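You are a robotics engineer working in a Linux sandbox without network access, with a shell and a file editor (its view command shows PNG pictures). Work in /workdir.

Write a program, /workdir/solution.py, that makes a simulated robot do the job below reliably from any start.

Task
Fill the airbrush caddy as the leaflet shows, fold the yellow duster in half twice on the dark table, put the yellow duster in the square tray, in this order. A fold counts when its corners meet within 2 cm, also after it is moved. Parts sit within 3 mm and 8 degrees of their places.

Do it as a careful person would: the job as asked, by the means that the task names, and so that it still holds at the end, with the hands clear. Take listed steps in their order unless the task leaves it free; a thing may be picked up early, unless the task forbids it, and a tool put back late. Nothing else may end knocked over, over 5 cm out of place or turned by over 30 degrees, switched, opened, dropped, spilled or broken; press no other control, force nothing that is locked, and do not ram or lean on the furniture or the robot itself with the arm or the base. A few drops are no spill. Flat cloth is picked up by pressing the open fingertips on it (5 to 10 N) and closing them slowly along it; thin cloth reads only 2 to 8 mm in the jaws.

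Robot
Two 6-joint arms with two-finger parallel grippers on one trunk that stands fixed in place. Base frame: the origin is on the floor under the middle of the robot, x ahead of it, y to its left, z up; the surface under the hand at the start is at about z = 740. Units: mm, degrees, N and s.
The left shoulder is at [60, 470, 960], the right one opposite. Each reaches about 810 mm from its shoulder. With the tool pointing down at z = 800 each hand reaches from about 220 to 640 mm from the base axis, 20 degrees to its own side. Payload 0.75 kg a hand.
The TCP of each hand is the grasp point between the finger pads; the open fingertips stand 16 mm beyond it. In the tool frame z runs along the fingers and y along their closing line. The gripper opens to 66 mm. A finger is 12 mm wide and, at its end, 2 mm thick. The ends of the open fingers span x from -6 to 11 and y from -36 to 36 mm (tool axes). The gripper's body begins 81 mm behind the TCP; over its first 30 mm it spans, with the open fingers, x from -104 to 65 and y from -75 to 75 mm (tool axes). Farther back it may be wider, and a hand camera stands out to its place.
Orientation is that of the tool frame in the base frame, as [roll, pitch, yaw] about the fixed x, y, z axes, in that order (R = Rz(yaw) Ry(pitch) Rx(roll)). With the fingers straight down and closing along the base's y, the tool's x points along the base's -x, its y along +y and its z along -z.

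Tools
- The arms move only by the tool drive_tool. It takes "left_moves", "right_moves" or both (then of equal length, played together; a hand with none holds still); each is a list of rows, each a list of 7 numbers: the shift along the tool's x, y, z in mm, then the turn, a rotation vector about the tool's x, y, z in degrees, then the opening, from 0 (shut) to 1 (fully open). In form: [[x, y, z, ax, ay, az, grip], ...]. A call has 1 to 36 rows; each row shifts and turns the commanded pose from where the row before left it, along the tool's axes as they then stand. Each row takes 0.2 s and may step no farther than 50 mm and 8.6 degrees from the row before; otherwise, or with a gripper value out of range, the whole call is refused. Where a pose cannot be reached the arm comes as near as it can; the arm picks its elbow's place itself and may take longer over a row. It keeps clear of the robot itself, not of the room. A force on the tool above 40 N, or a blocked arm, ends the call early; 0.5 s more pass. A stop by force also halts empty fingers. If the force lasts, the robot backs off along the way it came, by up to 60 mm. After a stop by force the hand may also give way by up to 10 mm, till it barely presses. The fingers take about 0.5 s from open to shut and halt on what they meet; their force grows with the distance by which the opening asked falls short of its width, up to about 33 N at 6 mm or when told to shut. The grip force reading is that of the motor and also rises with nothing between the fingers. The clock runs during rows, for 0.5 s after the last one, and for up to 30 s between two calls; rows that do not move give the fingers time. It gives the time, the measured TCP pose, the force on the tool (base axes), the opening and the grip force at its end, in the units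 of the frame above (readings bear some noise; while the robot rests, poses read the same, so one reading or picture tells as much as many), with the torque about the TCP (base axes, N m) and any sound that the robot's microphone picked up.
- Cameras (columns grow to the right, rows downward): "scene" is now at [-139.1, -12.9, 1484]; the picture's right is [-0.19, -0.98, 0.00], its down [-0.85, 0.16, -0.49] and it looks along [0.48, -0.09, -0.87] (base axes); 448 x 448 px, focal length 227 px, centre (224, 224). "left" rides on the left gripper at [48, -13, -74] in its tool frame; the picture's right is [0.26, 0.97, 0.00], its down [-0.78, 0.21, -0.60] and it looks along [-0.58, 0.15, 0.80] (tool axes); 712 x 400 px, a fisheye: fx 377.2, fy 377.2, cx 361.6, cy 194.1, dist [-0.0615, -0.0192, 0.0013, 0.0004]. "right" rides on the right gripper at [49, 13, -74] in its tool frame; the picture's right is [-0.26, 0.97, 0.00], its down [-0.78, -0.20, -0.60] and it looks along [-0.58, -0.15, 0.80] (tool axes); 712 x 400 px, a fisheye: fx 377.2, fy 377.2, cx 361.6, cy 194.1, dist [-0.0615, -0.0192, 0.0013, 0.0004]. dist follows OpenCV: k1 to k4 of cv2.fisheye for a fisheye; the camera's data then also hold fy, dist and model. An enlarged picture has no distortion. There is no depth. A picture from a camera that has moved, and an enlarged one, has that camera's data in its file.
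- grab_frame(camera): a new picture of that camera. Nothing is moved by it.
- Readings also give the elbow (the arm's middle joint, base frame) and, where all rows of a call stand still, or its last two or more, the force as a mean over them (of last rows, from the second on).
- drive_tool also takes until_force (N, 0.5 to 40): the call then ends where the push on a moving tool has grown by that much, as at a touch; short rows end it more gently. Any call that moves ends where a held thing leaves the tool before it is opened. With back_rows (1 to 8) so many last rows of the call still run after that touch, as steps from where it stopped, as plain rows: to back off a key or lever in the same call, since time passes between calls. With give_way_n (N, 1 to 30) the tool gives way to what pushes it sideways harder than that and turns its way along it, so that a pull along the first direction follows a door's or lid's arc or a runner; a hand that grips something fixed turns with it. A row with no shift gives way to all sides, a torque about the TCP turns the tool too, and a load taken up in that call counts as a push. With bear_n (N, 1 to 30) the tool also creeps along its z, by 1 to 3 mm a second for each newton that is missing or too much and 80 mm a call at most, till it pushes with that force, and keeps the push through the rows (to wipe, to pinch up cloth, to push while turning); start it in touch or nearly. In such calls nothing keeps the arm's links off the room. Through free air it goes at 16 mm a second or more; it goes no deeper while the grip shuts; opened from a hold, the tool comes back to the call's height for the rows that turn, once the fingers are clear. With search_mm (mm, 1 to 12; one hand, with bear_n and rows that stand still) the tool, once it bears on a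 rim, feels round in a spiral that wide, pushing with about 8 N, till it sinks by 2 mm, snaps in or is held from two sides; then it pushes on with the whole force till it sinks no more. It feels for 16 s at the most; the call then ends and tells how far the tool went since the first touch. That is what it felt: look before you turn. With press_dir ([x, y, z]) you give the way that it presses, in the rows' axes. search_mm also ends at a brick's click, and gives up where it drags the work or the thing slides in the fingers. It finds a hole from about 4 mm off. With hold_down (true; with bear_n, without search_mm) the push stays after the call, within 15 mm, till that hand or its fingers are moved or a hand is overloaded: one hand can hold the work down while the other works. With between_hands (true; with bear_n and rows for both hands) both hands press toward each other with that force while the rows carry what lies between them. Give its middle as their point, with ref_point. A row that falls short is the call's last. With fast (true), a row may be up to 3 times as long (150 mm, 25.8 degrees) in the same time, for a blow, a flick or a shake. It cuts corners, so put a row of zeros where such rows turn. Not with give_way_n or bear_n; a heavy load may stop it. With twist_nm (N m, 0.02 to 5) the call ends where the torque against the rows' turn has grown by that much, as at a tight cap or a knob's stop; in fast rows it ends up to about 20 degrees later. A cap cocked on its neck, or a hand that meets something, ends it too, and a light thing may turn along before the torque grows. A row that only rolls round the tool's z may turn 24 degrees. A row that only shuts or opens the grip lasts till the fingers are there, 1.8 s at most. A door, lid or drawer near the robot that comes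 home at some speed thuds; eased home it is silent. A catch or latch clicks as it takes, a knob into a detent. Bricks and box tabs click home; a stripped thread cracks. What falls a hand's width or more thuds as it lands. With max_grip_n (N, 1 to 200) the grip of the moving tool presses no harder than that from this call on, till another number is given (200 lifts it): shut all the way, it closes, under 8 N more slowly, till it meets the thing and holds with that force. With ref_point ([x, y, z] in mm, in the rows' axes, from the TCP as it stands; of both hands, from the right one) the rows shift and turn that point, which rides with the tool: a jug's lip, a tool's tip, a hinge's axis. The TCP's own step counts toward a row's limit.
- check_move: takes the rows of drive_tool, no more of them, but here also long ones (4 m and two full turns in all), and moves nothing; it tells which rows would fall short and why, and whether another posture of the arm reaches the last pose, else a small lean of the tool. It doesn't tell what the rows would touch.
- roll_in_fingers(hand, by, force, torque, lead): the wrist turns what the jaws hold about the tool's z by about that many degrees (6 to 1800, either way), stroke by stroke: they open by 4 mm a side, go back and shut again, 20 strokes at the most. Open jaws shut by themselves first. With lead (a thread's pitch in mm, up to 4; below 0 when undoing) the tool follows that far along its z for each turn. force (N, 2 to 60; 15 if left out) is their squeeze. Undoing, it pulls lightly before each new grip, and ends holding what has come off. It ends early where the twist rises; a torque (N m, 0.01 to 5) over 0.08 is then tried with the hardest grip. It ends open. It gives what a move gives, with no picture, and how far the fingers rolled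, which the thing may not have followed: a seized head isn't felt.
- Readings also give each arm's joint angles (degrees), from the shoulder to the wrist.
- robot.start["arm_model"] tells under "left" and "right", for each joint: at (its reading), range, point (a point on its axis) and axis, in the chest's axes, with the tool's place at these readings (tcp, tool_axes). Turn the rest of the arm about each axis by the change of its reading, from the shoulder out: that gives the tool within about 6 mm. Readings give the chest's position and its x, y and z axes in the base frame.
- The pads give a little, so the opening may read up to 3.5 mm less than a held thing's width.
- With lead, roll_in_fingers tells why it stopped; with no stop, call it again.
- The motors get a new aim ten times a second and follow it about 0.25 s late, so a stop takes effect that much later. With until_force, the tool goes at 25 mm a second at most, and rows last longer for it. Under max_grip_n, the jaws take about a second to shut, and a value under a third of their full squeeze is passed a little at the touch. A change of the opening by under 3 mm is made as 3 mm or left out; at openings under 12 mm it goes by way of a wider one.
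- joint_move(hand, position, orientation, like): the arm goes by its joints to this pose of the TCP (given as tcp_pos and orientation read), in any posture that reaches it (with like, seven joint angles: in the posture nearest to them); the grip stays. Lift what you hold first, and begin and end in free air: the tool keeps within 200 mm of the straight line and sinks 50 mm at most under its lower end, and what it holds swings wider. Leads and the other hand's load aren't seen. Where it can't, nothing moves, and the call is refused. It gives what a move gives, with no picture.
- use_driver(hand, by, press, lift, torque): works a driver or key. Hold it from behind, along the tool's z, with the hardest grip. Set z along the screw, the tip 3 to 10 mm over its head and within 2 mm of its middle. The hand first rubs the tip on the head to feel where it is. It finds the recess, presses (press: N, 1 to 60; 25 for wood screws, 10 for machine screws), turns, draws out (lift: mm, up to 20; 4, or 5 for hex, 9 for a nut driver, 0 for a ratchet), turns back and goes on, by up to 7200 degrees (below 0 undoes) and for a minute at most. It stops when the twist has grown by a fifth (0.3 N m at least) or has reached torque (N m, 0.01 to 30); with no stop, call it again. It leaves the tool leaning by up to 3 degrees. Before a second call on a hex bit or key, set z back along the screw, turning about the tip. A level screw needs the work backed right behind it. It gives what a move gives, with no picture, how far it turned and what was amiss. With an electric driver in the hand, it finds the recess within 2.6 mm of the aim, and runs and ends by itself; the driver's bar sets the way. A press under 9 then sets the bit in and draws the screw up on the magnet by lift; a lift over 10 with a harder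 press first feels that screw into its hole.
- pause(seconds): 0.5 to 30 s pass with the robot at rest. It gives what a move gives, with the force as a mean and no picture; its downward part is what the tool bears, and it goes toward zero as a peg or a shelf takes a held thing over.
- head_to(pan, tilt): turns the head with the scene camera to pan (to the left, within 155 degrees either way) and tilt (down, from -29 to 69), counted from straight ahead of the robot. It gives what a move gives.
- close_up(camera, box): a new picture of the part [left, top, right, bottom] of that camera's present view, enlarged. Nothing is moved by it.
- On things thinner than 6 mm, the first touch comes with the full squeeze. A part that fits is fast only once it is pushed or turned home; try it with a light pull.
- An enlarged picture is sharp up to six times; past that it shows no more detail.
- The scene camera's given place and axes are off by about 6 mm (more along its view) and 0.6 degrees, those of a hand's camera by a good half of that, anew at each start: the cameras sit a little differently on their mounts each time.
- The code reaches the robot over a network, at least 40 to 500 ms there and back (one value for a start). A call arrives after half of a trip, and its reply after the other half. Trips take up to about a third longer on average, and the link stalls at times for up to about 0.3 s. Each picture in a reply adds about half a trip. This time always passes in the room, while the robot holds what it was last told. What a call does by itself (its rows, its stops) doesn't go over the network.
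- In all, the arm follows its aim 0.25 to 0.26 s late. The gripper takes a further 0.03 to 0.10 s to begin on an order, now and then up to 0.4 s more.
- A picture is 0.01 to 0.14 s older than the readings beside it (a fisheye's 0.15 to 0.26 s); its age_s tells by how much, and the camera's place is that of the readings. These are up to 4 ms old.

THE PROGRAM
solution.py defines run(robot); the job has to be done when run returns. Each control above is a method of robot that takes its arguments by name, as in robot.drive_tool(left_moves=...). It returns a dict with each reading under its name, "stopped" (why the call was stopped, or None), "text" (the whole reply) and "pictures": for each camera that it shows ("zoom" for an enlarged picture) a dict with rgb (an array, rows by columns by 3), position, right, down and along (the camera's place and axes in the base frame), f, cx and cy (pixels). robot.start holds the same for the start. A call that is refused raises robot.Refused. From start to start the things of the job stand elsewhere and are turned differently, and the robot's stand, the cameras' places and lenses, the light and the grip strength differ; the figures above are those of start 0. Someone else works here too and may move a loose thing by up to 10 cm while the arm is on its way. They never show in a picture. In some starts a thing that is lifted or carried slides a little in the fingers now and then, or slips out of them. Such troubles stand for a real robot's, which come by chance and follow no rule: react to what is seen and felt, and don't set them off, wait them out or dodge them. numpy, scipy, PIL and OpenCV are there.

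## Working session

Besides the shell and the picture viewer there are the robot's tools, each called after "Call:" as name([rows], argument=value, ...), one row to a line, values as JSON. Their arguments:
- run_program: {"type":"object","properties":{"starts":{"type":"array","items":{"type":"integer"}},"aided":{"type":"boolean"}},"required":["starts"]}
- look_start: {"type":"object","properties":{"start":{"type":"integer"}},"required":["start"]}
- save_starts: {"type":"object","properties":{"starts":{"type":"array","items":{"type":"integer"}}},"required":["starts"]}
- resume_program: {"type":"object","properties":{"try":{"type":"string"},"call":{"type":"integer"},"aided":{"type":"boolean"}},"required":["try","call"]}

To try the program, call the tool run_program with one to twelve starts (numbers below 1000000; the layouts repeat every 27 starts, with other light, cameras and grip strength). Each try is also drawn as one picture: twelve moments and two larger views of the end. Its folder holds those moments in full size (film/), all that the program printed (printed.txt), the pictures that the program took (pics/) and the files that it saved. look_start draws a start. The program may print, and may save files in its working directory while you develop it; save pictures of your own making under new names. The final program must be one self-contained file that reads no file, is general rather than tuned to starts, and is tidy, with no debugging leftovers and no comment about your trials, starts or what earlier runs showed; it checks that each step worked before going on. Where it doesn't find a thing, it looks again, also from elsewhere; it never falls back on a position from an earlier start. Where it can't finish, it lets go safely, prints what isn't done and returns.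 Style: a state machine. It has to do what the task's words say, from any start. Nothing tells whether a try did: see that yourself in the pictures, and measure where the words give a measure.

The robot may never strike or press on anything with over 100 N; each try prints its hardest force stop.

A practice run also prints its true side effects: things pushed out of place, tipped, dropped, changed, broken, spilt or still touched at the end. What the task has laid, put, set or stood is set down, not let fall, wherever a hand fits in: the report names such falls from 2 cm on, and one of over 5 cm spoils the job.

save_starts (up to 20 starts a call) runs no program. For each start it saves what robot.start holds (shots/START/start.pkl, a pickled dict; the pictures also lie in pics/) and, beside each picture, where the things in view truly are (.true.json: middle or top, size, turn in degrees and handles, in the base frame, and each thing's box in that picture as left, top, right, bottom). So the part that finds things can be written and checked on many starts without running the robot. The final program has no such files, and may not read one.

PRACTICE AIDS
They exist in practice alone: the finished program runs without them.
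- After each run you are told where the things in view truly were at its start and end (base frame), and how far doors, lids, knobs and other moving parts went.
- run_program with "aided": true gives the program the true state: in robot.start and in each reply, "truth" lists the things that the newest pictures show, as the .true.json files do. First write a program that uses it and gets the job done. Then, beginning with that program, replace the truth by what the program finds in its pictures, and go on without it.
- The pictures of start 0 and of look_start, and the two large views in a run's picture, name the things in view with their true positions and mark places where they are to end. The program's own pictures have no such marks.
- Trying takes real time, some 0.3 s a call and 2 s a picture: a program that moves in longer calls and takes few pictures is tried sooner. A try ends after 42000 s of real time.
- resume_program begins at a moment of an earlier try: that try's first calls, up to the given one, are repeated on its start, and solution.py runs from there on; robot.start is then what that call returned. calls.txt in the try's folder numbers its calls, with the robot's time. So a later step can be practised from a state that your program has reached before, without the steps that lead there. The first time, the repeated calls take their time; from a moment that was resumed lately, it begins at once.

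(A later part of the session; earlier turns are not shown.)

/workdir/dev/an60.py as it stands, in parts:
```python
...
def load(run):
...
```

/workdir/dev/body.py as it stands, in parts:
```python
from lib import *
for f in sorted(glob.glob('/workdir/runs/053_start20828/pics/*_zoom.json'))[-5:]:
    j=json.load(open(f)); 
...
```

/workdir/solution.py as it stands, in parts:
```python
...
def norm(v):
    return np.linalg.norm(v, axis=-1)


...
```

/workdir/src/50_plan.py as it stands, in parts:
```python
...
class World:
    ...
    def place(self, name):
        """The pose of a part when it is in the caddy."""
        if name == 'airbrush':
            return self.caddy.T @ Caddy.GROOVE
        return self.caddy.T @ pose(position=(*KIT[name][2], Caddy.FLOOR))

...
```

Call:
run_program(starts=[20979,21008,21038,21067,21097,21125,21153,21181,21212,21243,21271,21301])

```text
start 20979: the program ran to its end; ended at 1129 s after 486 calls; force stops 0; side effects: none; picture: runs/055_start20979/film.png
truly, at the start (base frame, mm): airbrush middle [317.0, 130.0, 756.0], turned -90.0 degrees; red paint bottle middle [449.0, 233.0, 781.0], turned 158.0 degrees; yellow paint bottle middle [312.0, -1.0, 781.0], turned 14.0 degrees; blue paint bottle middle [399.0, -141.0, 772.0], turned 3.0 degrees; green paint bottle middle [458.0, 307.0, 771.0], turned -106.0 degrees; cleaner bottle middle [391.0, 164.0, 784.0], turned -75.0 degrees; large colour cup middle [366.0, 322.0, 753.0], turned -6.0 degrees; small colour cup middle [342.0, 232.0, 763.0], turned 159.0 degrees; moisture trap middle [533.0, -3.0, 772.0], turned -95.0 degrees; brass hose coupler middle [263.0, 286.0, 755.0], turned -59.0 degrees; nozzle pot middle [499.0, -94.0, 755.0],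 turned 35.0 degrees; needle oil bottle middle [383.0, 215.0, 771.0], turned 180.0 degrees; yellow duster middle [422.0, -174.0, 741.0], its own corners [[555.0, -310.0, 741.0], [559.0, -50.0, 741.0], [296.0, -43.0, 741.0], [292.0, -303.0, 741.0]], 100% lying open; dark table top [500.0, -150.0, 740.0], turned -90.0 degrees; square tray top [421.0, -445.0, 744.0], turned 90.0 degrees; airbrush project board middle [461.0, 140.0, 745.0], turned -90.0 degrees
truly, at the end (base frame, mm): airbrush middle [502.0, 139.0, 765.0], turned -91.0 degrees; red paint bottle middle [602.0, 182.0, 790.0], turned 148.0 degrees; yellow paint bottle middle [601.0, 136.0, 790.0], turned 84.0 degrees; blue paint bottle middle [602.0, 88.0, 790.0], turned 42.0 degrees; green paint bottle middle [601.0, 43.0, 790.0], turned 65.0 degrees; cleaner bottle middle [600.0, 235.0, 793.0], turned -56.0 degrees; large colour cup middle [556.0, 237.0, 774.0], turned 96.0 degrees; small colour cup middle [556.0, 195.0, 772.0], turned 140.0 degrees; moisture trap middle [556.0, 154.0, 781.0], turned -25.0 degrees; brass hose coupler middle [556.0, 116.0, 774.0], turned 92.0 degrees; nozzle pot middle [556.0, 77.0, 773.0], turned 87.0 degrees; needle oil bottle middle [556.0, 37.0, 780.0], turned -21.0 degrees; yellow duster middle [427.0, -444.0, 749.0], its own corners [[369.0, -369.0, 746.0], [364.0, -382.0, 748.0], [367.0, -386.0, 750.0], [373.0, -384.0, 745.0]], 27% lying open; dark table top [500.0, -150.0, 740.0], turned -90.0 degrees; square tray top [421.0, -445.0, 744.0], turned 90.0 degrees; square tray middle [421.0, -445.0, 751.0], turned -90.0 degrees
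Setback in fill: the move was stopped: stopped in row 7 (left hand): the held thing left the tool; the commanded pose is now the measured one.
Setback in fill: the fingers do not get round the yellow paint bottle.

start 21008: the program ran to its end; ended at 921 s after 452 calls; force stops 0; side effects: none; picture: runs/055_start21008/film.png
truly, at the start (base frame, mm): airbrush middle [367.0, 230.0, 756.0], turned -90.0 degrees; red paint bottle middle [319.0, 181.0, 771.0], turned 84.0 degrees; yellow paint bottle middle [432.0, 212.0, 781.0], turned 35.0 degrees; blue paint bottle middle [471.0, 9.0, 772.0], turned -12.0 degrees; green paint bottle middle [334.0, 402.0, 771.0], turned -67.0 degrees; cleaner bottle middle [559.0, 452.0, 755.0], turned 0.0 degrees; large colour cup middle [427.0, -1.0, 756.0], turned 179.0 degrees; small colour cup middle [387.0, 380.0, 763.0], turned -174.0 degrees; moisture trap middle [491.0, 156.0, 772.0], turned 22.0 degrees; brass hose coupler middle [478.0, 200.0, 765.0], turned 162.0 degrees; nozzle pot middle [383.0, 59.0, 750.0], turned -178.0 degrees; needle oil bottle middle [319.0, 356.0, 761.0], turned 18.0 degrees; yellow duster middle [472.0, -74.0, 741.0], its own corners [[605.0, -210.0, 741.0], [609.0, 50.0, 741.0], [346.0, 57.0, 741.0], [342.0, -203.0, 741.0]], 100% lying open; dark table top [550.0, -50.0, 740.0], turned -90.0 degrees; square tray top [471.0, -345.0, 744.0], turned 90.0 degrees; airbrush project board middle [511.0, 240.0, 745.0], turned -90.0 degrees
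truly, at the end (base frame, mm): airbrush middle [552.0, 240.0, 765.0], turned -90.0 degrees; red paint bottle middle [650.0, 284.0, 790.0], turned 167.0 degrees; yellow paint bottle middle [650.0, 236.0, 790.0], turned 56.0 degrees; blue paint bottle middle [652.0, 189.0, 790.0], turned -18.0 degrees; green paint bottle middle [651.0, 143.0, 790.0], turned 113.0 degrees; cleaner bottle middle [652.0, 335.0, 793.0], turned -89.0 degrees; small colour cup middle [604.0, 295.0, 772.0], turned 149.0 degrees; moisture trap middle [606.0, 254.0, 781.0], turned 37.0 degrees; brass hose coupler middle [606.0, 216.0, 774.0], turned 150.0 degrees; nozzle pot middle [604.0, 179.0, 773.0], turned -60.0 degrees; needle oil bottle middle [604.0, 139.0, 780.0], turned -135.0 degrees; yellow duster middle [483.0, -351.0, 751.0], its own corners [[416.0, -293.0, 745.0], [417.0, -291.0, 747.0], [428.0, -291.0, 748.0], [421.0, -305.0, 745.0]], 25% lying open; dark table top [550.0, -50.0, 740.0], turned -90.0 degrees; square tray top [471.0, -345.0, 744.0], turned 90.0 degrees; square tray middle [471.0, -345.0, 751.0], turned -90.0 degrees

start 21038: the program ran to its end; ended at 1079 s after 479 calls; force stops 0; side effects: none; picture: runs/055_start21038/film.png
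truly, at the start (base frame, mm): airbrush middle [417.0, 280.0, 756.0], turned -90.0 degrees; red paint bottle middle [481.0, 232.0, 781.0], turned -90.0 degrees; yellow paint bottle middle [514.0, 471.0, 752.0], turned 0.0 degrees; blue paint bottle middle [514.0, 158.0, 781.0], turned -157.0 degrees; green paint bottle middle [533.0, 372.0, 781.0], turned -19.0 degrees; cleaner bottle middle [528.0, 244.0, 784.0], turned -23.0 degrees; large colour cup middle [417.0, 156.0, 765.0], turned 58.0 degrees; moisture trap middle [519.0, -6.0, 763.0], turned -55.0 degrees; brass hose coupler middle [418.0, 435.0, 765.0], turned 90.0 degrees; nozzle pot middle [366.0, 432.0, 754.0], turned 104.0 degrees; needle oil bottle middle [353.0, 299.0, 761.0], turned 44.0 degrees; yellow duster middle [522.0, -23.0, 741.0], its own corners [[655.0, -160.0, 741.0], [659.0, 101.0, 741.0], [396.0, 108.0, 741.0], [392.0, -153.0, 741.0]], 100% lying open; dark table top [599.0, 0.0, 740.0], turned -90.0 degrees; square tray top [521.0, -295.0, 744.0], turned 90.0 degrees; square tray middle [521.0, -295.0, 751.0], turned -90.0 degrees; airbrush project board middle [561.0, 290.0, 745.0], turned -90.0 degrees
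truly, at the end (base frame, mm): airbrush middle [601.0, 291.0, 765.0], turned -90.0 degrees; red paint bottle middle [701.0, 334.0, 790.0], turned 130.0 degrees; yellow paint bottle middle [702.0, 286.0, 790.0], turned -154.0 degrees; green paint bottle middle [701.0, 193.0, 790.0], turned 131.0 degrees; cleaner bottle middle [702.0, 384.0, 793.0], turned -3.0 degrees; large colour cup middle [656.0, 388.0, 774.0], turned 88.0 degrees; moisture trap middle [656.0, 305.0, 781.0], turned -55.0 degrees; brass hose coupler middle [656.0, 266.0, 774.0], turned 138.0 degrees; nozzle pot middle [656.0, 229.0, 773.0], turned 154.0 degrees; needle oil bottle middle [656.0, 188.0, 780.0], turned -157.0 degrees; yellow duster middle [523.0, -297.0, 750.0], its own corners [[459.0, -231.0, 745.0], [461.0, -232.0, 747.0], [468.0, -234.0, 749.0], [462.0, -245.0, 745.0]], 25% lying open; dark table top [599.0, 0.0, 740.0], turned -90.0 degrees; square tray top [521.0, -295.0, 744.0], turned 90.0 degrees; square tray middle [521.0, -295.0, 751.0], turned -90.0 degrees

start 21067: the program ran to its end; ended at 1742 s after 660 calls; force stops 0; side effects: none; picture: runs/055_start21067/film.png
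truly, at the start (base frame, mm): airbrush middle [387.0, 36.0, 748.0], turned -140.0 degrees; red paint bottle middle [313.0, 197.0, 771.0], turned -145.0 degrees; yellow paint bottle middle [427.0, 422.0, 752.0], turned -171.0 degrees; blue paint bottle middle [465.0, 172.0, 781.0], turned 89.0 degrees; green paint bottle middle [376.0, 189.0, 781.0], turned 54.0 degrees; cleaner bottle middle [352.0, 329.0, 784.0], turned 166.0 degrees; large colour cup middle [585.0, -46.0, 757.0], turned -105.0 degrees; small colour cup middle [474.0, 211.0, 763.0], turned 28.0 degrees; moisture trap middle [413.0, 262.0, 772.0], turned 71.0 degrees; brass hose coupler middle [308.0, 360.0, 755.0], turned 180.0 degrees; nozzle pot middle [418.0, 209.0, 764.0], turned 82.0 degrees; needle oil bottle middle [528.0, 413.0, 749.0], turned -11.0 degrees; yellow duster middle [472.0, -74.0, 741.0], its own corners [[605.0, -210.0, 741.0], [609.0, 50.0, 741.0], [346.0, 57.0, 741.0], [342.0, -203.0, 741.0]], 100% lying open; dark table top [550.0, -50.0, 740.0], turned -90.0 degrees; square tray top [471.0, -345.0, 744.0], turned 90.0 degrees; square tray middle [471.0, -345.0, 751.0], turned -90.0 degrees
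truly, at the end (base frame, mm): airbrush middle [551.0, 240.0, 765.0], turned -91.0 degrees; red paint bottle middle [650.0, 284.0, 790.0], turned -105.0 degrees; yellow paint bottle middle [652.0, 235.0, 790.0], turned 36.0 degrees; blue paint bottle middle [652.0, 189.0, 790.0], turned -150.0 degrees; green paint bottle middle [650.0, 143.0, 790.0], turned -146.0 degrees; cleaner bottle middle [651.0, 333.0, 793.0], turned -174.0 degrees; small colour cup middle [480.0, 191.0, 758.0], turned 16.0 degrees; moisture trap middle [606.0, 255.0, 781.0], turned 80.0 degrees; brass hose coupler middle [605.0, 217.0, 774.0], turned -152.0 degrees; nozzle pot middle [605.0, 178.0, 773.0], turned 64.0 degrees; yellow duster middle [470.0, -353.0, 750.0], its own corners [[406.0, -291.0, 747.0], [401.0, -302.0, 748.0], [400.0, -307.0, 749.0], [410.0, -293.0, 745.0]], 26% lying open; dark table top [550.0, -50.0, 740.0], turned -90.0 degrees; square tray top [471.0, -345.0, 744.0], turned 90.0 degrees; square tray middle [471.0, -345.0, 751.0], turned -90.0 degrees
Setback in fill: no way to take the small colour cup.
Setback in fill: no way to take the small colour cup.
Setback in fill: the small colour cup is not where it was expected.
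Setback in fill: no way to take the small colour cup.
Setback in fill: the small colour cup is not where it was expected.
Setback in fill: no way to take the small colour cup.
Setback in fill: the small colour cup is not where it was expected.
Setback in fill: the small colour cup is not where it was expected.
Setback in fill: no way to take the small colour cup.
Setback in fill: the small colour cup is not where it was expected.
Setback in fill: no way to take the small colour cup.
Setback in fill: the small colour cup is not where it was expected.
Setback in fill: the small colour cup is not where it was expected.
Setback in fill: the small colour cup is not where it was expected.
Setback in fill: the small colour cup is not where it was expected.
Not done: the small colour cup is not in the caddy

start 21097: the program ran to its end; ended at 1489 s after 571 calls; force stops 0; side effects: none; picture: runs/055_start21097/film.png
truly, at the start (base frame, mm): airbrush middle [382.0, 193.0, 756.0], turned -118.0 degrees; red paint bottle middle [507.0, 251.0, 781.0], turned 44.0 degrees; yellow paint bottle middle [602.0, 337.0, 781.0], turned -176.0 degrees; blue paint bottle middle [496.0, 127.0, 781.0], turned 51.0 degrees; green paint bottle middle [395.0, 87.0, 781.0], turned 95.0 degrees; cleaner bottle middle [460.0, 47.0, 784.0], turned 172.0 degrees; large colour cup middle [542.0, 115.0, 765.0], turned -14.0 degrees; small colour cup middle [454.0, -10.0, 755.0], turned -6.0 degrees; moisture trap middle [529.0, 201.0, 772.0], turned 10.0 degrees; nozzle pot middle [610.0, 24.0, 754.0], turned -1.0 degrees; needle oil bottle middle [410.0, 329.0, 771.0], turned 127.0 degrees; yellow duster middle [522.0, -123.0, 741.0], its own corners [[655.0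, -260.0, 741.0], [659.0, 1.0, 741.0], [396.0, 8.0, 741.0], [392.0, -253.0, 741.0]], 100% lying open; dark table top [600.0, -100.0, 740.0], turned -90.0 degrees; square tray top [521.0, -395.0, 744.0], turned 90.0 degrees; airbrush project board middle [561.0, 190.0, 745.0], turned -90.0 degrees; square tray middle [521.0, -395.0, 751.0], turned -90.0 degrees
truly, at the end (base frame, mm): airbrush middle [600.0, 191.0, 765.0], turned -90.0 degrees; red paint bottle middle [700.0, 234.0, 790.0], turned -56.0 degrees; yellow paint bottle middle [702.0, 186.0, 790.0], turned -86.0 degrees; blue paint bottle middle [701.0, 140.0, 790.0], turned -40.0 degrees; green paint bottle middle [702.0, 91.0, 790.0], turned 5.0 degrees; cleaner bottle middle [701.0, 284.0, 793.0], turned 144.0 degrees; large colour cup middle [655.0, 289.0, 774.0], turned -5.0 degrees; moisture trap middle [655.0, 206.0, 781.0], turned -109.0 degrees; nozzle pot middle [656.0, 129.0, 773.0], turned 39.0 degrees; needle oil bottle middle [656.0, 89.0, 780.0], turned -77.0 degrees; yellow duster middle [525.0, -399.0, 752.0], its own corners [[454.0, -344.0, 745.0], [456.0, -350.0, 748.0], [459.0, -348.0, 749.0], [460.0, -356.0, 745.0]], 25% lying open; dark table top [600.0, -100.0, 740.0], turned -90.0 degrees; square tray top [521.0, -395.0, 744.0], turned 90.0 degrees; square tray middle [521.0, -395.0, 751.0], turned -90.0 degrees
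Setback in fill: a pose is out of reach.
Setback in free_hands: no free way for the hand.
Setback in free_hands: no free way for the hand.
Setback in free_hands: no free way for the hand.
Setback in fill: the small colour cup is not where it was seen.
Setback in fill: the fingers do not get round the brass hose coupler.
Setback in fill: a pose is out of reach.
Setback in free_hands: the brass hose coupler has turned in the fingers.

start 21125: the program ran to its end; ended at 1040 s after 506 calls; force stops 0; side effects: none; picture: runs/055_start21125/film.png
truly, at the start (base frame, mm): airbrush middle [417.0, 280.0, 756.0], turned -90.0 degrees; red paint bottle middle [481.0, 341.0, 781.0], turned -172.0 degrees; yellow paint bottle middle [540.0, 427.0, 781.0], turned -89.0 degrees; blue paint bottle middle [514.0, 163.0, 781.0], turned -106.0 degrees; green paint bottle middle [473.0, 277.0, 781.0], turned 43.0 degrees; cleaner bottle middle [402.0, 422.0, 784.0], turned -4.0 degrees; large colour cup middle [415.0, 141.0, 765.0], turned 93.0 degrees; small colour cup middle [359.0, 381.0, 748.0], turned -90.0 degrees; moisture trap middle [545.0, 377.0, 772.0], turned 58.0 degrees; nozzle pot middle [364.0, 314.0, 754.0], turned 160.0 degrees; yellow duster middle [522.0, -23.0, 741.0], its own corners [[655.0, -160.0, 741.0], [659.0, 101.0, 741.0], [396.0, 108.0, 741.0], [392.0, -153.0, 741.0]], 100% lying open; dark table top [599.0, 0.0, 740.0], turned -90.0 degrees; square tray top [521.0, -295.0, 744.0], turned 90.0 degrees; airbrush project board middle [561.0, 290.0, 745.0], turned -90.0 degrees; airbrush caddy middle [652.0, 290.0, 760.0], turned -90.0 degrees; square tray middle [521.0, -295.0, 751.0], turned -90.0 degrees
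truly, at the end (base frame, mm): airbrush middle [601.0, 290.0, 765.0], turned -90.0 degrees; red paint bottle middle [702.0, 334.0, 790.0], turned 28.0 degrees; blue paint bottle middle [702.0, 238.0, 790.0], turned -166.0 degrees; green paint bottle middle [702.0, 193.0, 790.0], turned -116.0 degrees; cleaner bottle middle [702.0, 384.0, 793.0], turned 27.0 degrees; large colour cup middle [656.0, 388.0, 774.0], turned 134.0 degrees; small colour cup middle [656.0, 344.0, 772.0], turned 38.0 degrees; moisture trap middle [655.0, 305.0, 781.0], turned 50.0 degrees; nozzle pot middle [656.0, 227.0, 773.0], turned -140.0 degrees; yellow duster middle [522.0, -303.0, 749.0], its own corners [[453.0, -246.0, 746.0], [454.0, -248.0, 748.0], [449.0, -260.0, 748.0], [466.0, -240.0, 745.0]], 27% lying open; dark table top [599.0, 0.0, 740.0], turned -90.0 degrees; square tray top [521.0, -295.0, 744.0], turned 90.0 degrees; square tray middle [521.0, -295.0, 751.0], turned -90.0 degrees

start 21153: the program ran to its end; ended at 990 s after 408 calls; force stops 0; side effects: none; picture: runs/055_start21153/film.png
truly, at the start (base frame, mm): airbrush middle [317.0, 280.0, 756.0], turned -90.0 degrees; red paint bottle middle [391.0, 379.0, 781.0], turned 141.0 degrees; yellow paint bottle middle [347.0, 387.0, 781.0], turned -83.0 degrees; blue paint bottle middle [443.0, 371.0, 781.0], turned -36.0 degrees; green paint bottle middle [380.0, 314.0, 781.0], turned -179.0 degrees; cleaner bottle middle [317.0, 162.0, 784.0], turned -107.0 degrees; large colour cup middle [392.0, 258.0, 765.0], turned 36.0 degrees; small colour cup middle [474.0, 15.0, 754.0], turned -45.0 degrees; moisture trap middle [485.0, 67.0, 763.0], turned 167.0 degrees; brass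 hose coupler middle [261.0, 223.0, 755.0], turned -148.0 degrees; nozzle pot middle [349.0, 429.0, 764.0], turned -155.0 degrees; needle oil bottle middle [526.0, 453.0, 761.0], turned -162.0 degrees; yellow duster middle [422.0, -23.0, 741.0], its own corners [[555.0, -160.0, 741.0], [559.0, 101.0, 741.0], [296.0, 108.0, 741.0], [292.0, -153.0, 741.0]], 100% lying open; dark table top [499.0, 0.0, 740.0], turned -90.0 degrees; square tray top [421.0, -295.0, 744.0], turned 90.0 degrees; airbrush project board middle [461.0, 290.0, 745.0], turned -90.0 degrees
truly, at the end (base frame, mm): airbrush middle [503.0, 289.0, 765.0], turned -90.0 degrees; red paint bottle middle [602.0, 333.0, 790.0], turned 110.0 degrees; yellow paint bottle middle [603.0, 287.0, 790.0], turned -102.0 degrees; blue paint bottle middle [601.0, 240.0, 790.0], turned -46.0 degrees; green paint bottle middle [601.0, 192.0, 790.0], turned -149.0 degrees; cleaner bottle middle [602.0, 383.0, 793.0], turned -87.0 degrees; large colour cup middle [557.0, 387.0, 774.0], turned 56.0 degrees; small colour cup middle [557.0, 345.0, 772.0], turned -32.0 degrees; moisture trap middle [556.0, 306.0, 781.0], turned -169.0 degrees; brass hose coupler middle [555.0, 267.0, 774.0], turned 175.0 degrees; nozzle pot middle [556.0, 229.0, 773.0], turned -166.0 degrees; needle oil bottle middle [556.0, 188.0, 780.0], turned 180.0 degrees; yellow duster middle [420.0, -304.0, 751.0], its own corners [[347.0, -253.0, 746.0], [345.0, -254.0, 747.0], [354.0, -252.0, 749.0], [359.0, -256.0, 745.0]], 25% lying open; dark table top [499.0, 0.0, 740.0], turned -90.0 degrees; square tray top [421.0, -295.0, 744.0], turned 90.0 degrees; square tray middle [421.0, -295.0, 751.0], turned -90.0 degrees

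start 21181: the program ran to its end; ended at 890 s after 456 calls; force stops 0; side effects: none; picture: runs/055_start21181/film.png
truly, at the start (base frame, mm): airbrush middle [367.0, 280.0, 756.0], turned -90.0 degrees; red paint bottle middle [480.0, 54.0, 772.0], turned -177.0 degrees; yellow paint bottle middle [333.0, 455.0, 771.0], turned 161.0 degrees; blue paint bottle middle [552.0, 42.0, 772.0], turned -167.0 degrees; green paint bottle middle [431.0, 348.0, 781.0], turned -90.0 degrees; cleaner bottle middle [431.0, 290.0, 784.0], turned -90.0 degrees; large colour cup middle [487.0, 279.0, 765.0], turned 79.0 degrees; small colour cup middle [402.0, 79.0, 755.0], turned -168.0 degrees; moisture trap middle [451.0, 457.0, 762.0], turned -52.0 degrees; brass hose coupler middle [430.0, 220.0, 765.0], turned 148.0 degrees; nozzle pot middle [629.0, 105.0, 754.0], turned 44.0 degrees; needle oil bottle middle [484.0, 216.0, 771.0], turned 166.0 degrees; yellow duster middle [472.0, -23.0, 741.0], its own corners [[605.0, -160.0, 741.0], [609.0, 101.0, 741.0], [346.0, 108.0, 741.0], [342.0, -153.0, 741.0]], 100% lying open; dark table top [549.0, 0.0, 740.0], turned -90.0 degrees; square tray top [471.0, -295.0, 744.0], turned 90.0 degrees; airbrush project board middle [511.0, 290.0, 745.0], turned -90.0 degrees
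truly, at the end (base frame, mm): airbrush middle [551.0, 290.0, 765.0], turned -90.0 degrees; red paint bottle middle [652.0, 332.0, 790.0], turned -137.0 degrees; yellow paint bottle middle [651.0, 287.0, 790.0], turned -98.0 degrees; blue paint bottle middle [652.0, 239.0, 790.0], turned -168.0 degrees; green paint bottle middle [652.0, 193.0, 790.0], turned 30.0 degrees; cleaner bottle middle [651.0, 384.0, 793.0], turned -80.0 degrees; large colour cup middle [606.0, 388.0, 774.0], turned 90.0 degrees; small colour cup middle [605.0, 345.0, 772.0], turned -178.0 degrees; moisture trap middle [606.0, 305.0, 781.0], turned -62.0 degrees; brass hose coupler middle [605.0, 266.0, 774.0], turned 127.0 degrees; nozzle pot middle [606.0, 228.0, 773.0], turned -6.0 degrees; needle oil bottle middle [605.0, 188.0, 780.0], turned -164.0 degrees; yellow duster middle [474.0, -296.0, 750.0], its own corners [[407.0, -233.0, 745.0], [413.0, -230.0, 745.0], [417.0, -233.0, 748.0], [411.0, -247.0, 745.0]], 26% lying open; dark table top [549.0, 0.0, 740.0], turned -90.0 degrees; square tray top [471.0, -295.0, 744.0], turned 90.0 degrees; square tray middle [471.0, -295.0, 751.0], turned -90.0 degrees
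Setback in fill: the fingers do not get round the needle oil bottle.

start 21212: the program ran to its end; ended at 2321 s after 1064 calls; force stops 0; side effects: none; picture: runs/055_start21212/film.png
truly, at the start (base frame, mm): airbrush middle [377.0, 500.0, 751.0], turned 88.0 degrees; red paint bottle middle [363.0, 310.0, 771.0], turned 41.0 degrees; yellow paint bottle middle [483.0, 418.0, 781.0], turned 145.0 degrees; blue paint bottle middle [531.0, 90.0, 772.0], turned 71.0 degrees; green paint bottle middle [651.0, 121.0, 772.0], turned -70.0 degrees; cleaner bottle middle [421.0, 300.0, 784.0], turned -131.0 degrees; large colour cup middle [426.0, 446.0, 765.0], turned -82.0 degrees; small colour cup middle [627.0, 520.0, 748.0], turned -178.0 degrees; moisture trap middle [484.0, 222.0, 772.0], turned -13.0 degrees; brass hose coupler middle [376.0, 167.0, 747.0], turned -2.0 degrees; nozzle pot middle [516.0, 466.0, 764.0], turned 82.0 degrees; needle oil bottle middle [361.0, 363.0, 761.0], turned -62.0 degrees; yellow duster middle [522.0, 27.0, 741.0], its own corners [[655.0, -110.0, 741.0], [659.0, 151.0, 741.0], [396.0, 158.0, 741.0], [392.0, -103.0, 741.0]], 100% lying open; dark table top [599.0, 50.0, 740.0], turned -90.0 degrees; square tray top [521.0, -245.0, 744.0], turned 90.0 degrees; airbrush project board middle [561.0, 340.0, 745.0], turned -90.0 degrees
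truly, at the end (base frame, mm): airbrush middle [601.0, 340.0, 765.0], turned -90.0 degrees; red paint bottle middle [702.0, 382.0, 790.0], turned -108.0 degrees; yellow paint bottle middle [701.0, 335.0, 790.0], turned -75.0 degrees; blue paint bottle middle [701.0, 288.0, 790.0], turned 143.0 degrees; green paint bottle middle [702.0, 242.0, 790.0], turned -60.0 degrees; cleaner bottle middle [702.0, 433.0, 793.0], turned -120.0 degrees; large colour cup middle [655.0, 438.0, 774.0], turned -80.0 degrees; small colour cup middle [627.0, 520.0, 748.0], turned -178.0 degrees; moisture trap middle [656.0, 354.0, 781.0], turned 6.0 degrees; brass hose coupler middle [656.0, 316.0, 774.0], turned 138.0 degrees; nozzle pot middle [656.0, 277.0, 773.0], turned 72.0 degrees; needle oil bottle middle [656.0, 238.0, 780.0], turned -2.0 degrees; yellow duster middle [526.0, -247.0, 750.0], its own corners [[473.0, -171.0, 747.0], [475.0, -180.0, 749.0], [488.0, -179.0, 749.0], [473.0, -176.0, 746.0]], 26% lying open; dark table top [599.0, 50.0, 740.0], turned -90.0 degrees; square tray top [521.0, -245.0, 744.0], turned 90.0 degrees; airbrush project board middle [561.0, 340.0, 745.0], turned -90.0 degrees
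Setback in fill: a pose is out of reach.
Setback in fill: no way to take the small colour cup.
Setback in fill: the small colour cup is not where it was expected.
Setback in fill: the small colour cup is not where it was expected.
Setback in fill: the small colour cup is not where it was seen.
Setback in fill: the small colour cup is not where it was seen.
Setback in fill: the small colour cup is not where it was expected.
Setback in fill: the small colour cup is not where it was expected.
Setback in fill: the small colour cup is not where it was expected.
Setback in fill: the small colour cup is not where it was seen.
Setback in fill: no way to take the small colour cup.
Setback in fill: no way to take the small colour cup.
Setback in fill: the small colour cup is not where it was seen.
Setback in fill: no way to take the small colour cup.
Setback in fill: the small colour cup is not where it was seen.
Setback in fill: the small colour cup is not where it was seen.
Not done: the small colour cup is not in the caddy

start 21243: the program ran to its end; ended at 1009 s after 435 calls; force stops 0; side effects: none; picture: runs/055_start21243/film.png
truly, at the start (base frame, mm): airbrush middle [334.0, 358.0, 751.0], turned 14.0 degrees; red paint bottle middle [292.0, 48.0, 781.0], turned -133.0 degrees; yellow paint bottle middle [380.0, 257.0, 781.0], turned -73.0 degrees; blue paint bottle middle [314.0, 147.0, 781.0], turned 77.0 degrees; green paint bottle middle [492.0, 371.0, 752.0], turned 0.0 degrees; cleaner bottle middle [399.0, 126.0, 784.0], turned 5.0 degrees; large colour cup middle [505.0, -98.0, 756.0], turned -148.0 degrees; small colour cup middle [389.0, 190.0, 763.0], turned -154.0 degrees; moisture trap middle [454.0, 240.0, 772.0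], turned 170.0 degrees; brass hose coupler middle [433.0, 330.0, 765.0], turned 128.0 degrees; nozzle pot middle [329.0, 234.0, 764.0], turned 174.0 degrees; needle oil bottle middle [453.0, 84.0, 771.0], turned -76.0 degrees; yellow duster middle [422.0, -124.0, 741.0], its own corners [[555.0, -260.0, 741.0], [559.0, 0.0, 741.0], [296.0, 7.0, 741.0], [292.0, -253.0, 741.0]], 100% lying open; dark table top [500.0, -100.0, 740.0], turned -90.0 degrees; square tray top [421.0, -395.0, 744.0], turned 90.0 degrees; airbrush project board middle [461.0, 190.0, 745.0], turned -90.0 degrees
truly, at the end (base frame, mm): airbrush middle [501.0, 190.0, 765.0], turned -90.0 degrees; red paint bottle middle [602.0, 232.0, 790.0], turned -94.0 degrees; yellow paint bottle middle [602.0, 186.0, 790.0], turned -73.0 degrees; blue paint bottle middle [602.0, 139.0, 790.0], turned 107.0 degrees; green paint bottle middle [602.0, 91.0, 790.0], turned -140.0 degrees; cleaner bottle middle [601.0, 284.0, 793.0], turned 24.0 degrees; large colour cup middle [556.0, 287.0, 774.0], turned 141.0 degrees; small colour cup middle [556.0, 244.0, 772.0], turned -176.0 degrees; moisture trap middle [556.0, 205.0, 781.0], turned 169.0 degrees; brass hose coupler middle [555.0, 167.0, 774.0], turned 97.0 degrees; nozzle pot middle [555.0, 127.0, 773.0], turned -176.0 degrees; needle oil bottle middle [555.0, 88.0, 780.0], turned -77.0 degrees; yellow duster middle [421.0, -392.0, 749.0], its own corners [[365.0, -321.0, 747.0], [353.0, -334.0, 747.0], [357.0, -337.0, 749.0], [373.0, -323.0, 745.0]], 27% lying open; dark table top [500.0, -100.0, 740.0], turned -90.0 degrees; square tray top [421.0, -395.0, 744.0], turned 90.0 degrees; square tray middle [421.0, -395.0, 751.0], turned -90.0 degrees

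start 21271: the program ran to its end; ended at 1151 s after 480 calls; force stops 0; side effects: none; picture: runs/055_start21271/film.png
truly, at the start (base frame, mm): airbrush middle [317.0, 180.0, 756.0], turned -90.0 degrees; red paint bottle middle [295.0, 63.0, 781.0], turned 160.0 degrees; yellow paint bottle middle [440.0, -61.0, 772.0], turned 140.0 degrees; blue paint bottle middle [388.0, -41.0, 772.0], turned -177.0 degrees; green paint bottle middle [330.0, 291.0, 781.0], turned -174.0 degrees; cleaner bottle middle [431.0, 378.0, 755.0], turned -5.0 degrees; large colour cup middle [514.0, -34.0, 756.0], turned 119.0 degrees; small colour cup middle [425.0, 220.0, 763.0], turned 179.0 degrees; moisture trap middle [341.0, 5.0, 751.0], turned -177.0 degrees; brass hose coupler middle [437.0, 62.0, 765.0], turned -109.0 degrees; nozzle pot middle [268.0, 328.0, 749.0], turned -111.0 degrees; needle oil bottle middle [392.0, 297.0, 771.0], turned -15.0 degrees; yellow duster middle [422.0, -124.0, 741.0], its own corners [[555.0, -260.0, 741.0], [559.0, 0.0, 741.0], [297.0, 7.0, 741.0], [292.0, -253.0, 741.0]], 100% lying open; dark table top [500.0, -100.0, 740.0], turned -90.0 degrees; square tray top [421.0, -395.0, 744.0], turned 90.0 degrees; airbrush project board middle [461.0, 190.0, 745.0], turned -90.0 degrees
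truly, at the end (base frame, mm): airbrush middle [501.0, 191.0, 765.0], turned -90.0 degrees; red paint bottle middle [601.0, 233.0, 790.0], turned -180.0 degrees; yellow paint bottle middle [601.0, 186.0, 790.0], turned 71.0 degrees; blue paint bottle middle [601.0, 138.0, 790.0], turned -136.0 degrees; green paint bottle middle [602.0, 92.0, 790.0], turned -34.0 degrees; cleaner bottle middle [602.0, 284.0, 793.0], turned 120.0 degrees; large colour cup middle [555.0, 289.0, 774.0], turned -79.0 degrees; small colour cup middle [556.0, 244.0, 772.0], turned 149.0 degrees; moisture trap middle [556.0, 205.0, 781.0], turned 168.0 degrees; brass hose coupler middle [556.0, 166.0, 774.0], turned -107.0 degrees; nozzle pot middle [555.0, 127.0, 773.0], turned 111.0 degrees; needle oil bottle middle [554.0, 89.0, 780.0], turned -55.0 degrees; yellow duster middle [432.0, -400.0, 749.0], its own corners [[372.0, -332.0, 745.0], [368.0, -334.0, 746.0], [372.0, -337.0, 748.0], [377.0, -345.0, 745.0]], 26% lying open; dark table top [500.0, -100.0, 740.0], turned -90.0 degrees; square tray top [421.0, -395.0, 744.0], turned 90.0 degrees; square tray middle [421.0, -395.0, 751.0], turned -90.0 degrees
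Setback in fill: the fingers do not get round the yellow paint bottle.

start 21301: the program ran to its end; ended at 1156 s after 500 calls; force stops 0; side effects: none; picture: runs/055_start21301/film.png
truly, at the start (base frame, mm): airbrush middle [302.0, 326.0, 746.0], turned 95.0 degrees; red paint bottle middle [475.0, 193.0, 781.0], turned 64.0 degrees; yellow paint bottle middle [472.0, -15.0, 772.0], turned -87.0 degrees; blue paint bottle middle [362.0, 118.0, 781.0], turned -155.0 degrees; green paint bottle middle [416.0, 430.0, 752.0], turned 173.0 degrees; cleaner bottle middle [317.0, 182.0, 774.0], turned -72.0 degrees; large colour cup middle [529.0, 20.0, 756.0], turned 122.0 degrees; small colour cup middle [450.0, 409.0, 753.0], turned 41.0 degrees; moisture trap middle [425.0, 354.0, 772.0], turned 108.0 degrees; brass hose coupler middle [431.0, 225.0, 765.0], turned 178.0 degrees; nozzle pot middle [439.0, 130.0, 764.0], turned -43.0 degrees; needle oil bottle middle [489.0, 348.0, 771.0], turned -113.0 degrees; yellow duster middle [472.0, -74.0, 741.0], its own corners [[605.0, -210.0, 741.0], [609.0, 50.0, 741.0], [346.0, 57.0, 741.0], [342.0, -203.0, 741.0]], 100% lying open; dark table top [550.0, -50.0, 740.0], turned -90.0 degrees; square tray top [471.0, -345.0, 744.0], turned 90.0 degrees; airbrush project board middle [511.0, 240.0, 745.0], turned -90.0 degrees
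truly, at the end (base frame, mm): airbrush middle [551.0, 241.0, 765.0], turned -89.0 degrees; red paint bottle middle [650.0, 284.0, 790.0], turned 94.0 degrees; yellow paint bottle middle [651.0, 235.0, 790.0], turned -54.0 degrees; blue paint bottle middle [651.0, 188.0, 790.0], turned 15.0 degrees; green paint bottle middle [652.0, 142.0, 790.0], turned 109.0 degrees; cleaner bottle middle [651.0, 335.0, 793.0], turned -42.0 degrees; large colour cup middle [606.0, 337.0, 774.0], turned 152.0 degrees; small colour cup middle [606.0, 296.0, 772.0], turned -18.0 degrees; moisture trap middle [605.0, 254.0, 781.0], turned 99.0 degrees; brass hose coupler middle [606.0, 215.0, 774.0], turned 159.0 degrees; nozzle pot middle [606.0, 177.0, 773.0], turned -12.0 degrees; needle oil bottle middle [604.0, 138.0, 780.0], turned -133.0 degrees; yellow duster middle [475.0, -347.0, 749.0], its own corners [[412.0, -280.0, 746.0], [408.0, -290.0, 748.0], [406.0, -301.0, 749.0], [422.0, -281.0, 745.0]], 27% lying open; dark table top [550.0, -50.0, 740.0], turned -90.0 degrees; square tray top [471.0, -345.0, 744.0], turned 90.0 degrees; square tray middle [471.0, -345.0, 751.0], turned -90.0 degrees
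Setback in fill: the fingers did not close on the airbrush.
```

```bash
cd /workdir/dev; python - <<'EOF'
import numpy as np
C={20979:[[369,-369,746],[364,-382,748],[367,-386,750],[373,-384,745]],
21008:[[416,-293,745],[417,-291,747],[428,-291,748],[421,-305,745]],
21038:[[459,-231,745],[461,-232,747],[468,-234,749],[462,-245,745]],
21067:[[406,-291,747],[401,-302,748],[400,-307,749],[410,-293,745]],
21097:[[454,-344,745],[456,-350,748],[459,-348,749],[460,-356,745]],
21125:[[453,-246,746],[454,-248,748],[449,-260,748],[466,-240,745]],
21153:[[347,-253,746],[345,-254,747],[354,-252,749],[359,-256,745]],
21181:[[407,-233,745],[413,-230,745],[417,-233,748],[411,-247,745]],
21212:[[473,-171,747],[475,-180,749],[488,-179,749],[473,-176,746]],
21243:[[365,-321,747],[353,-334,747],[357,-337,749],[373,-323,745]],
21271:[[372,-332,745],[368,-334,746],[372,-337,748],[377,-345,745]],
21301:[[412,-280,746],[408,-290,748],[406,-301,749],[422,-281,745]]}
for k,c in C.items():
    c=np.array(c,float); print(k,k%27,round(np.linalg.norm(c[:,None]-c,axis=-1).max(),1))
EOF
cmp ../solution.py ../runs/055_start21301/solution.py && echo same; for s in 21067 21212 21097; do ls ../runs/055_start$s/pics | grep -c png; done
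```

```text
20979 0 17.6
21008 2 15.9
21038 5 14.3
21067 7 17.7
21097 10 13.4
21125 11 26.4
21153 12 14.3
21181 13 17.1
21212 17 17.1
21243 21 22.9
21271 22 14.2
21301 25 25.9
same
283
544
176
```

```bash
cd /workdir/dev; python - <<'EOF'
import cv2,glob,json,numpy as np
ims=[]
for s,(cx,cy) in ((21008,(602,240)),(21038,(652,290)),(21097,(652,190))):
    d=f'/workdir/runs/055_start{s}/pics'; best=None
    for f in sorted(glob.glob(d+'/*_zoom.json')):
        j=json.load(open(f)); p=np.array(j['position'])
        if p[2]<1300: continue
        im=cv2.imread(f[:-4]+'png'); R=np.array([j['right'],j['down'],j['along']]); l=R@(np.array([cx+20,cy,775])-p)
        u,v=l[:2]/l[2]*j['f']+(j['cx'],j['cy']); h,w=im.shape[:2]
        if l[2]>0 and 0<u<w and 0<v<h: best=(f,u,v)
    n=int(best[0].split('/')[-1].split('_')[0]); 
    # mosaic of the survey that this tile belongs to, drawn on a plane round the caddy
    out=np.zeros((420,640,3),'u1'); yy,xx=np.mgrid[:420,:640]; P=np.stack([cx+125-yy*.5,cy+160-xx*.5,775+0*xx],-1)
    for k in range(n-5,n+6):
        f=f'{d}/{k:03d}_zoom.json'
        try: j=json.load(open(f))
        except OSError: continue
        if j['position'][2]<1300: continue
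        im=cv2.imread(f[:-4]+'png'); R=np.array([j['right'],j['down'],j['along']]); l=(P-j['position'])@R.T
        uv=np.float32(l[...,:2]/l[...,2:]*j['f']+(j['cx'],j['cy'])); m=(uv>1).all(-1)&(uv<np.array(im.shape[1::-1])-2).all(-1)
        out[m]=cv2.remap(im,uv[...,0],uv[...,1],cv2.INTER_CUBIC)[m]
    cv2.putText(out,f'{s} pic {n}',(5,22),0,.7,(0,255,0),2); ims.append(out)
cv2.imwrite('a.png',np.vstack(ims))
EOF
```

```text
(no output)
```

View /workdir/dev/a.png

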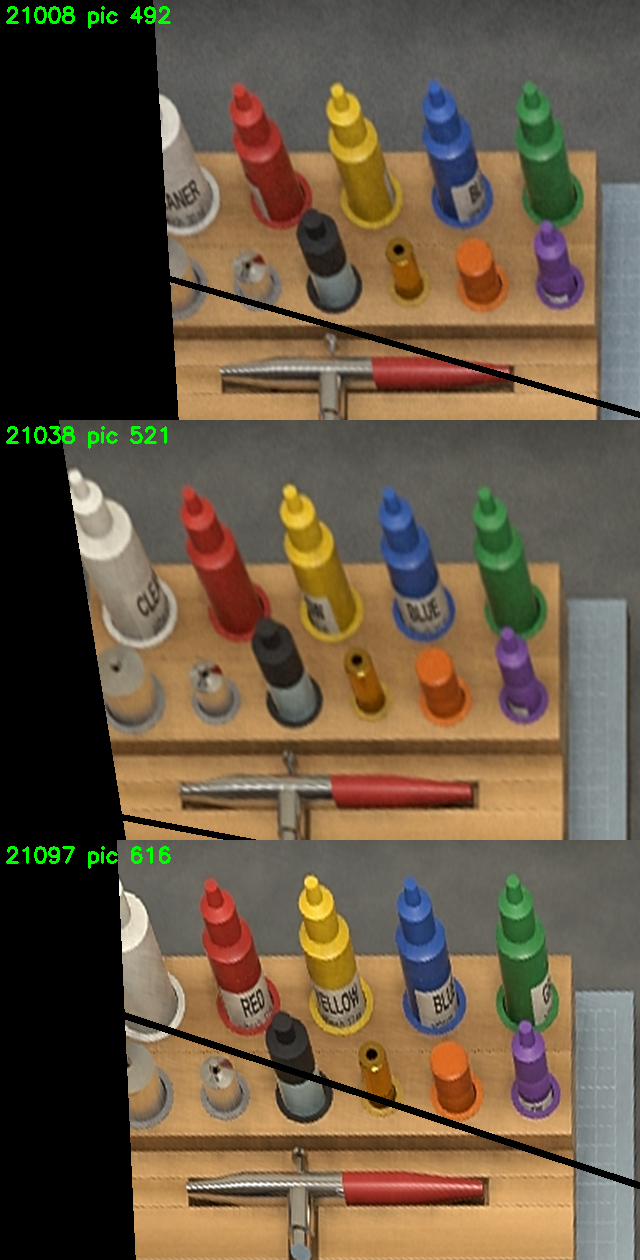

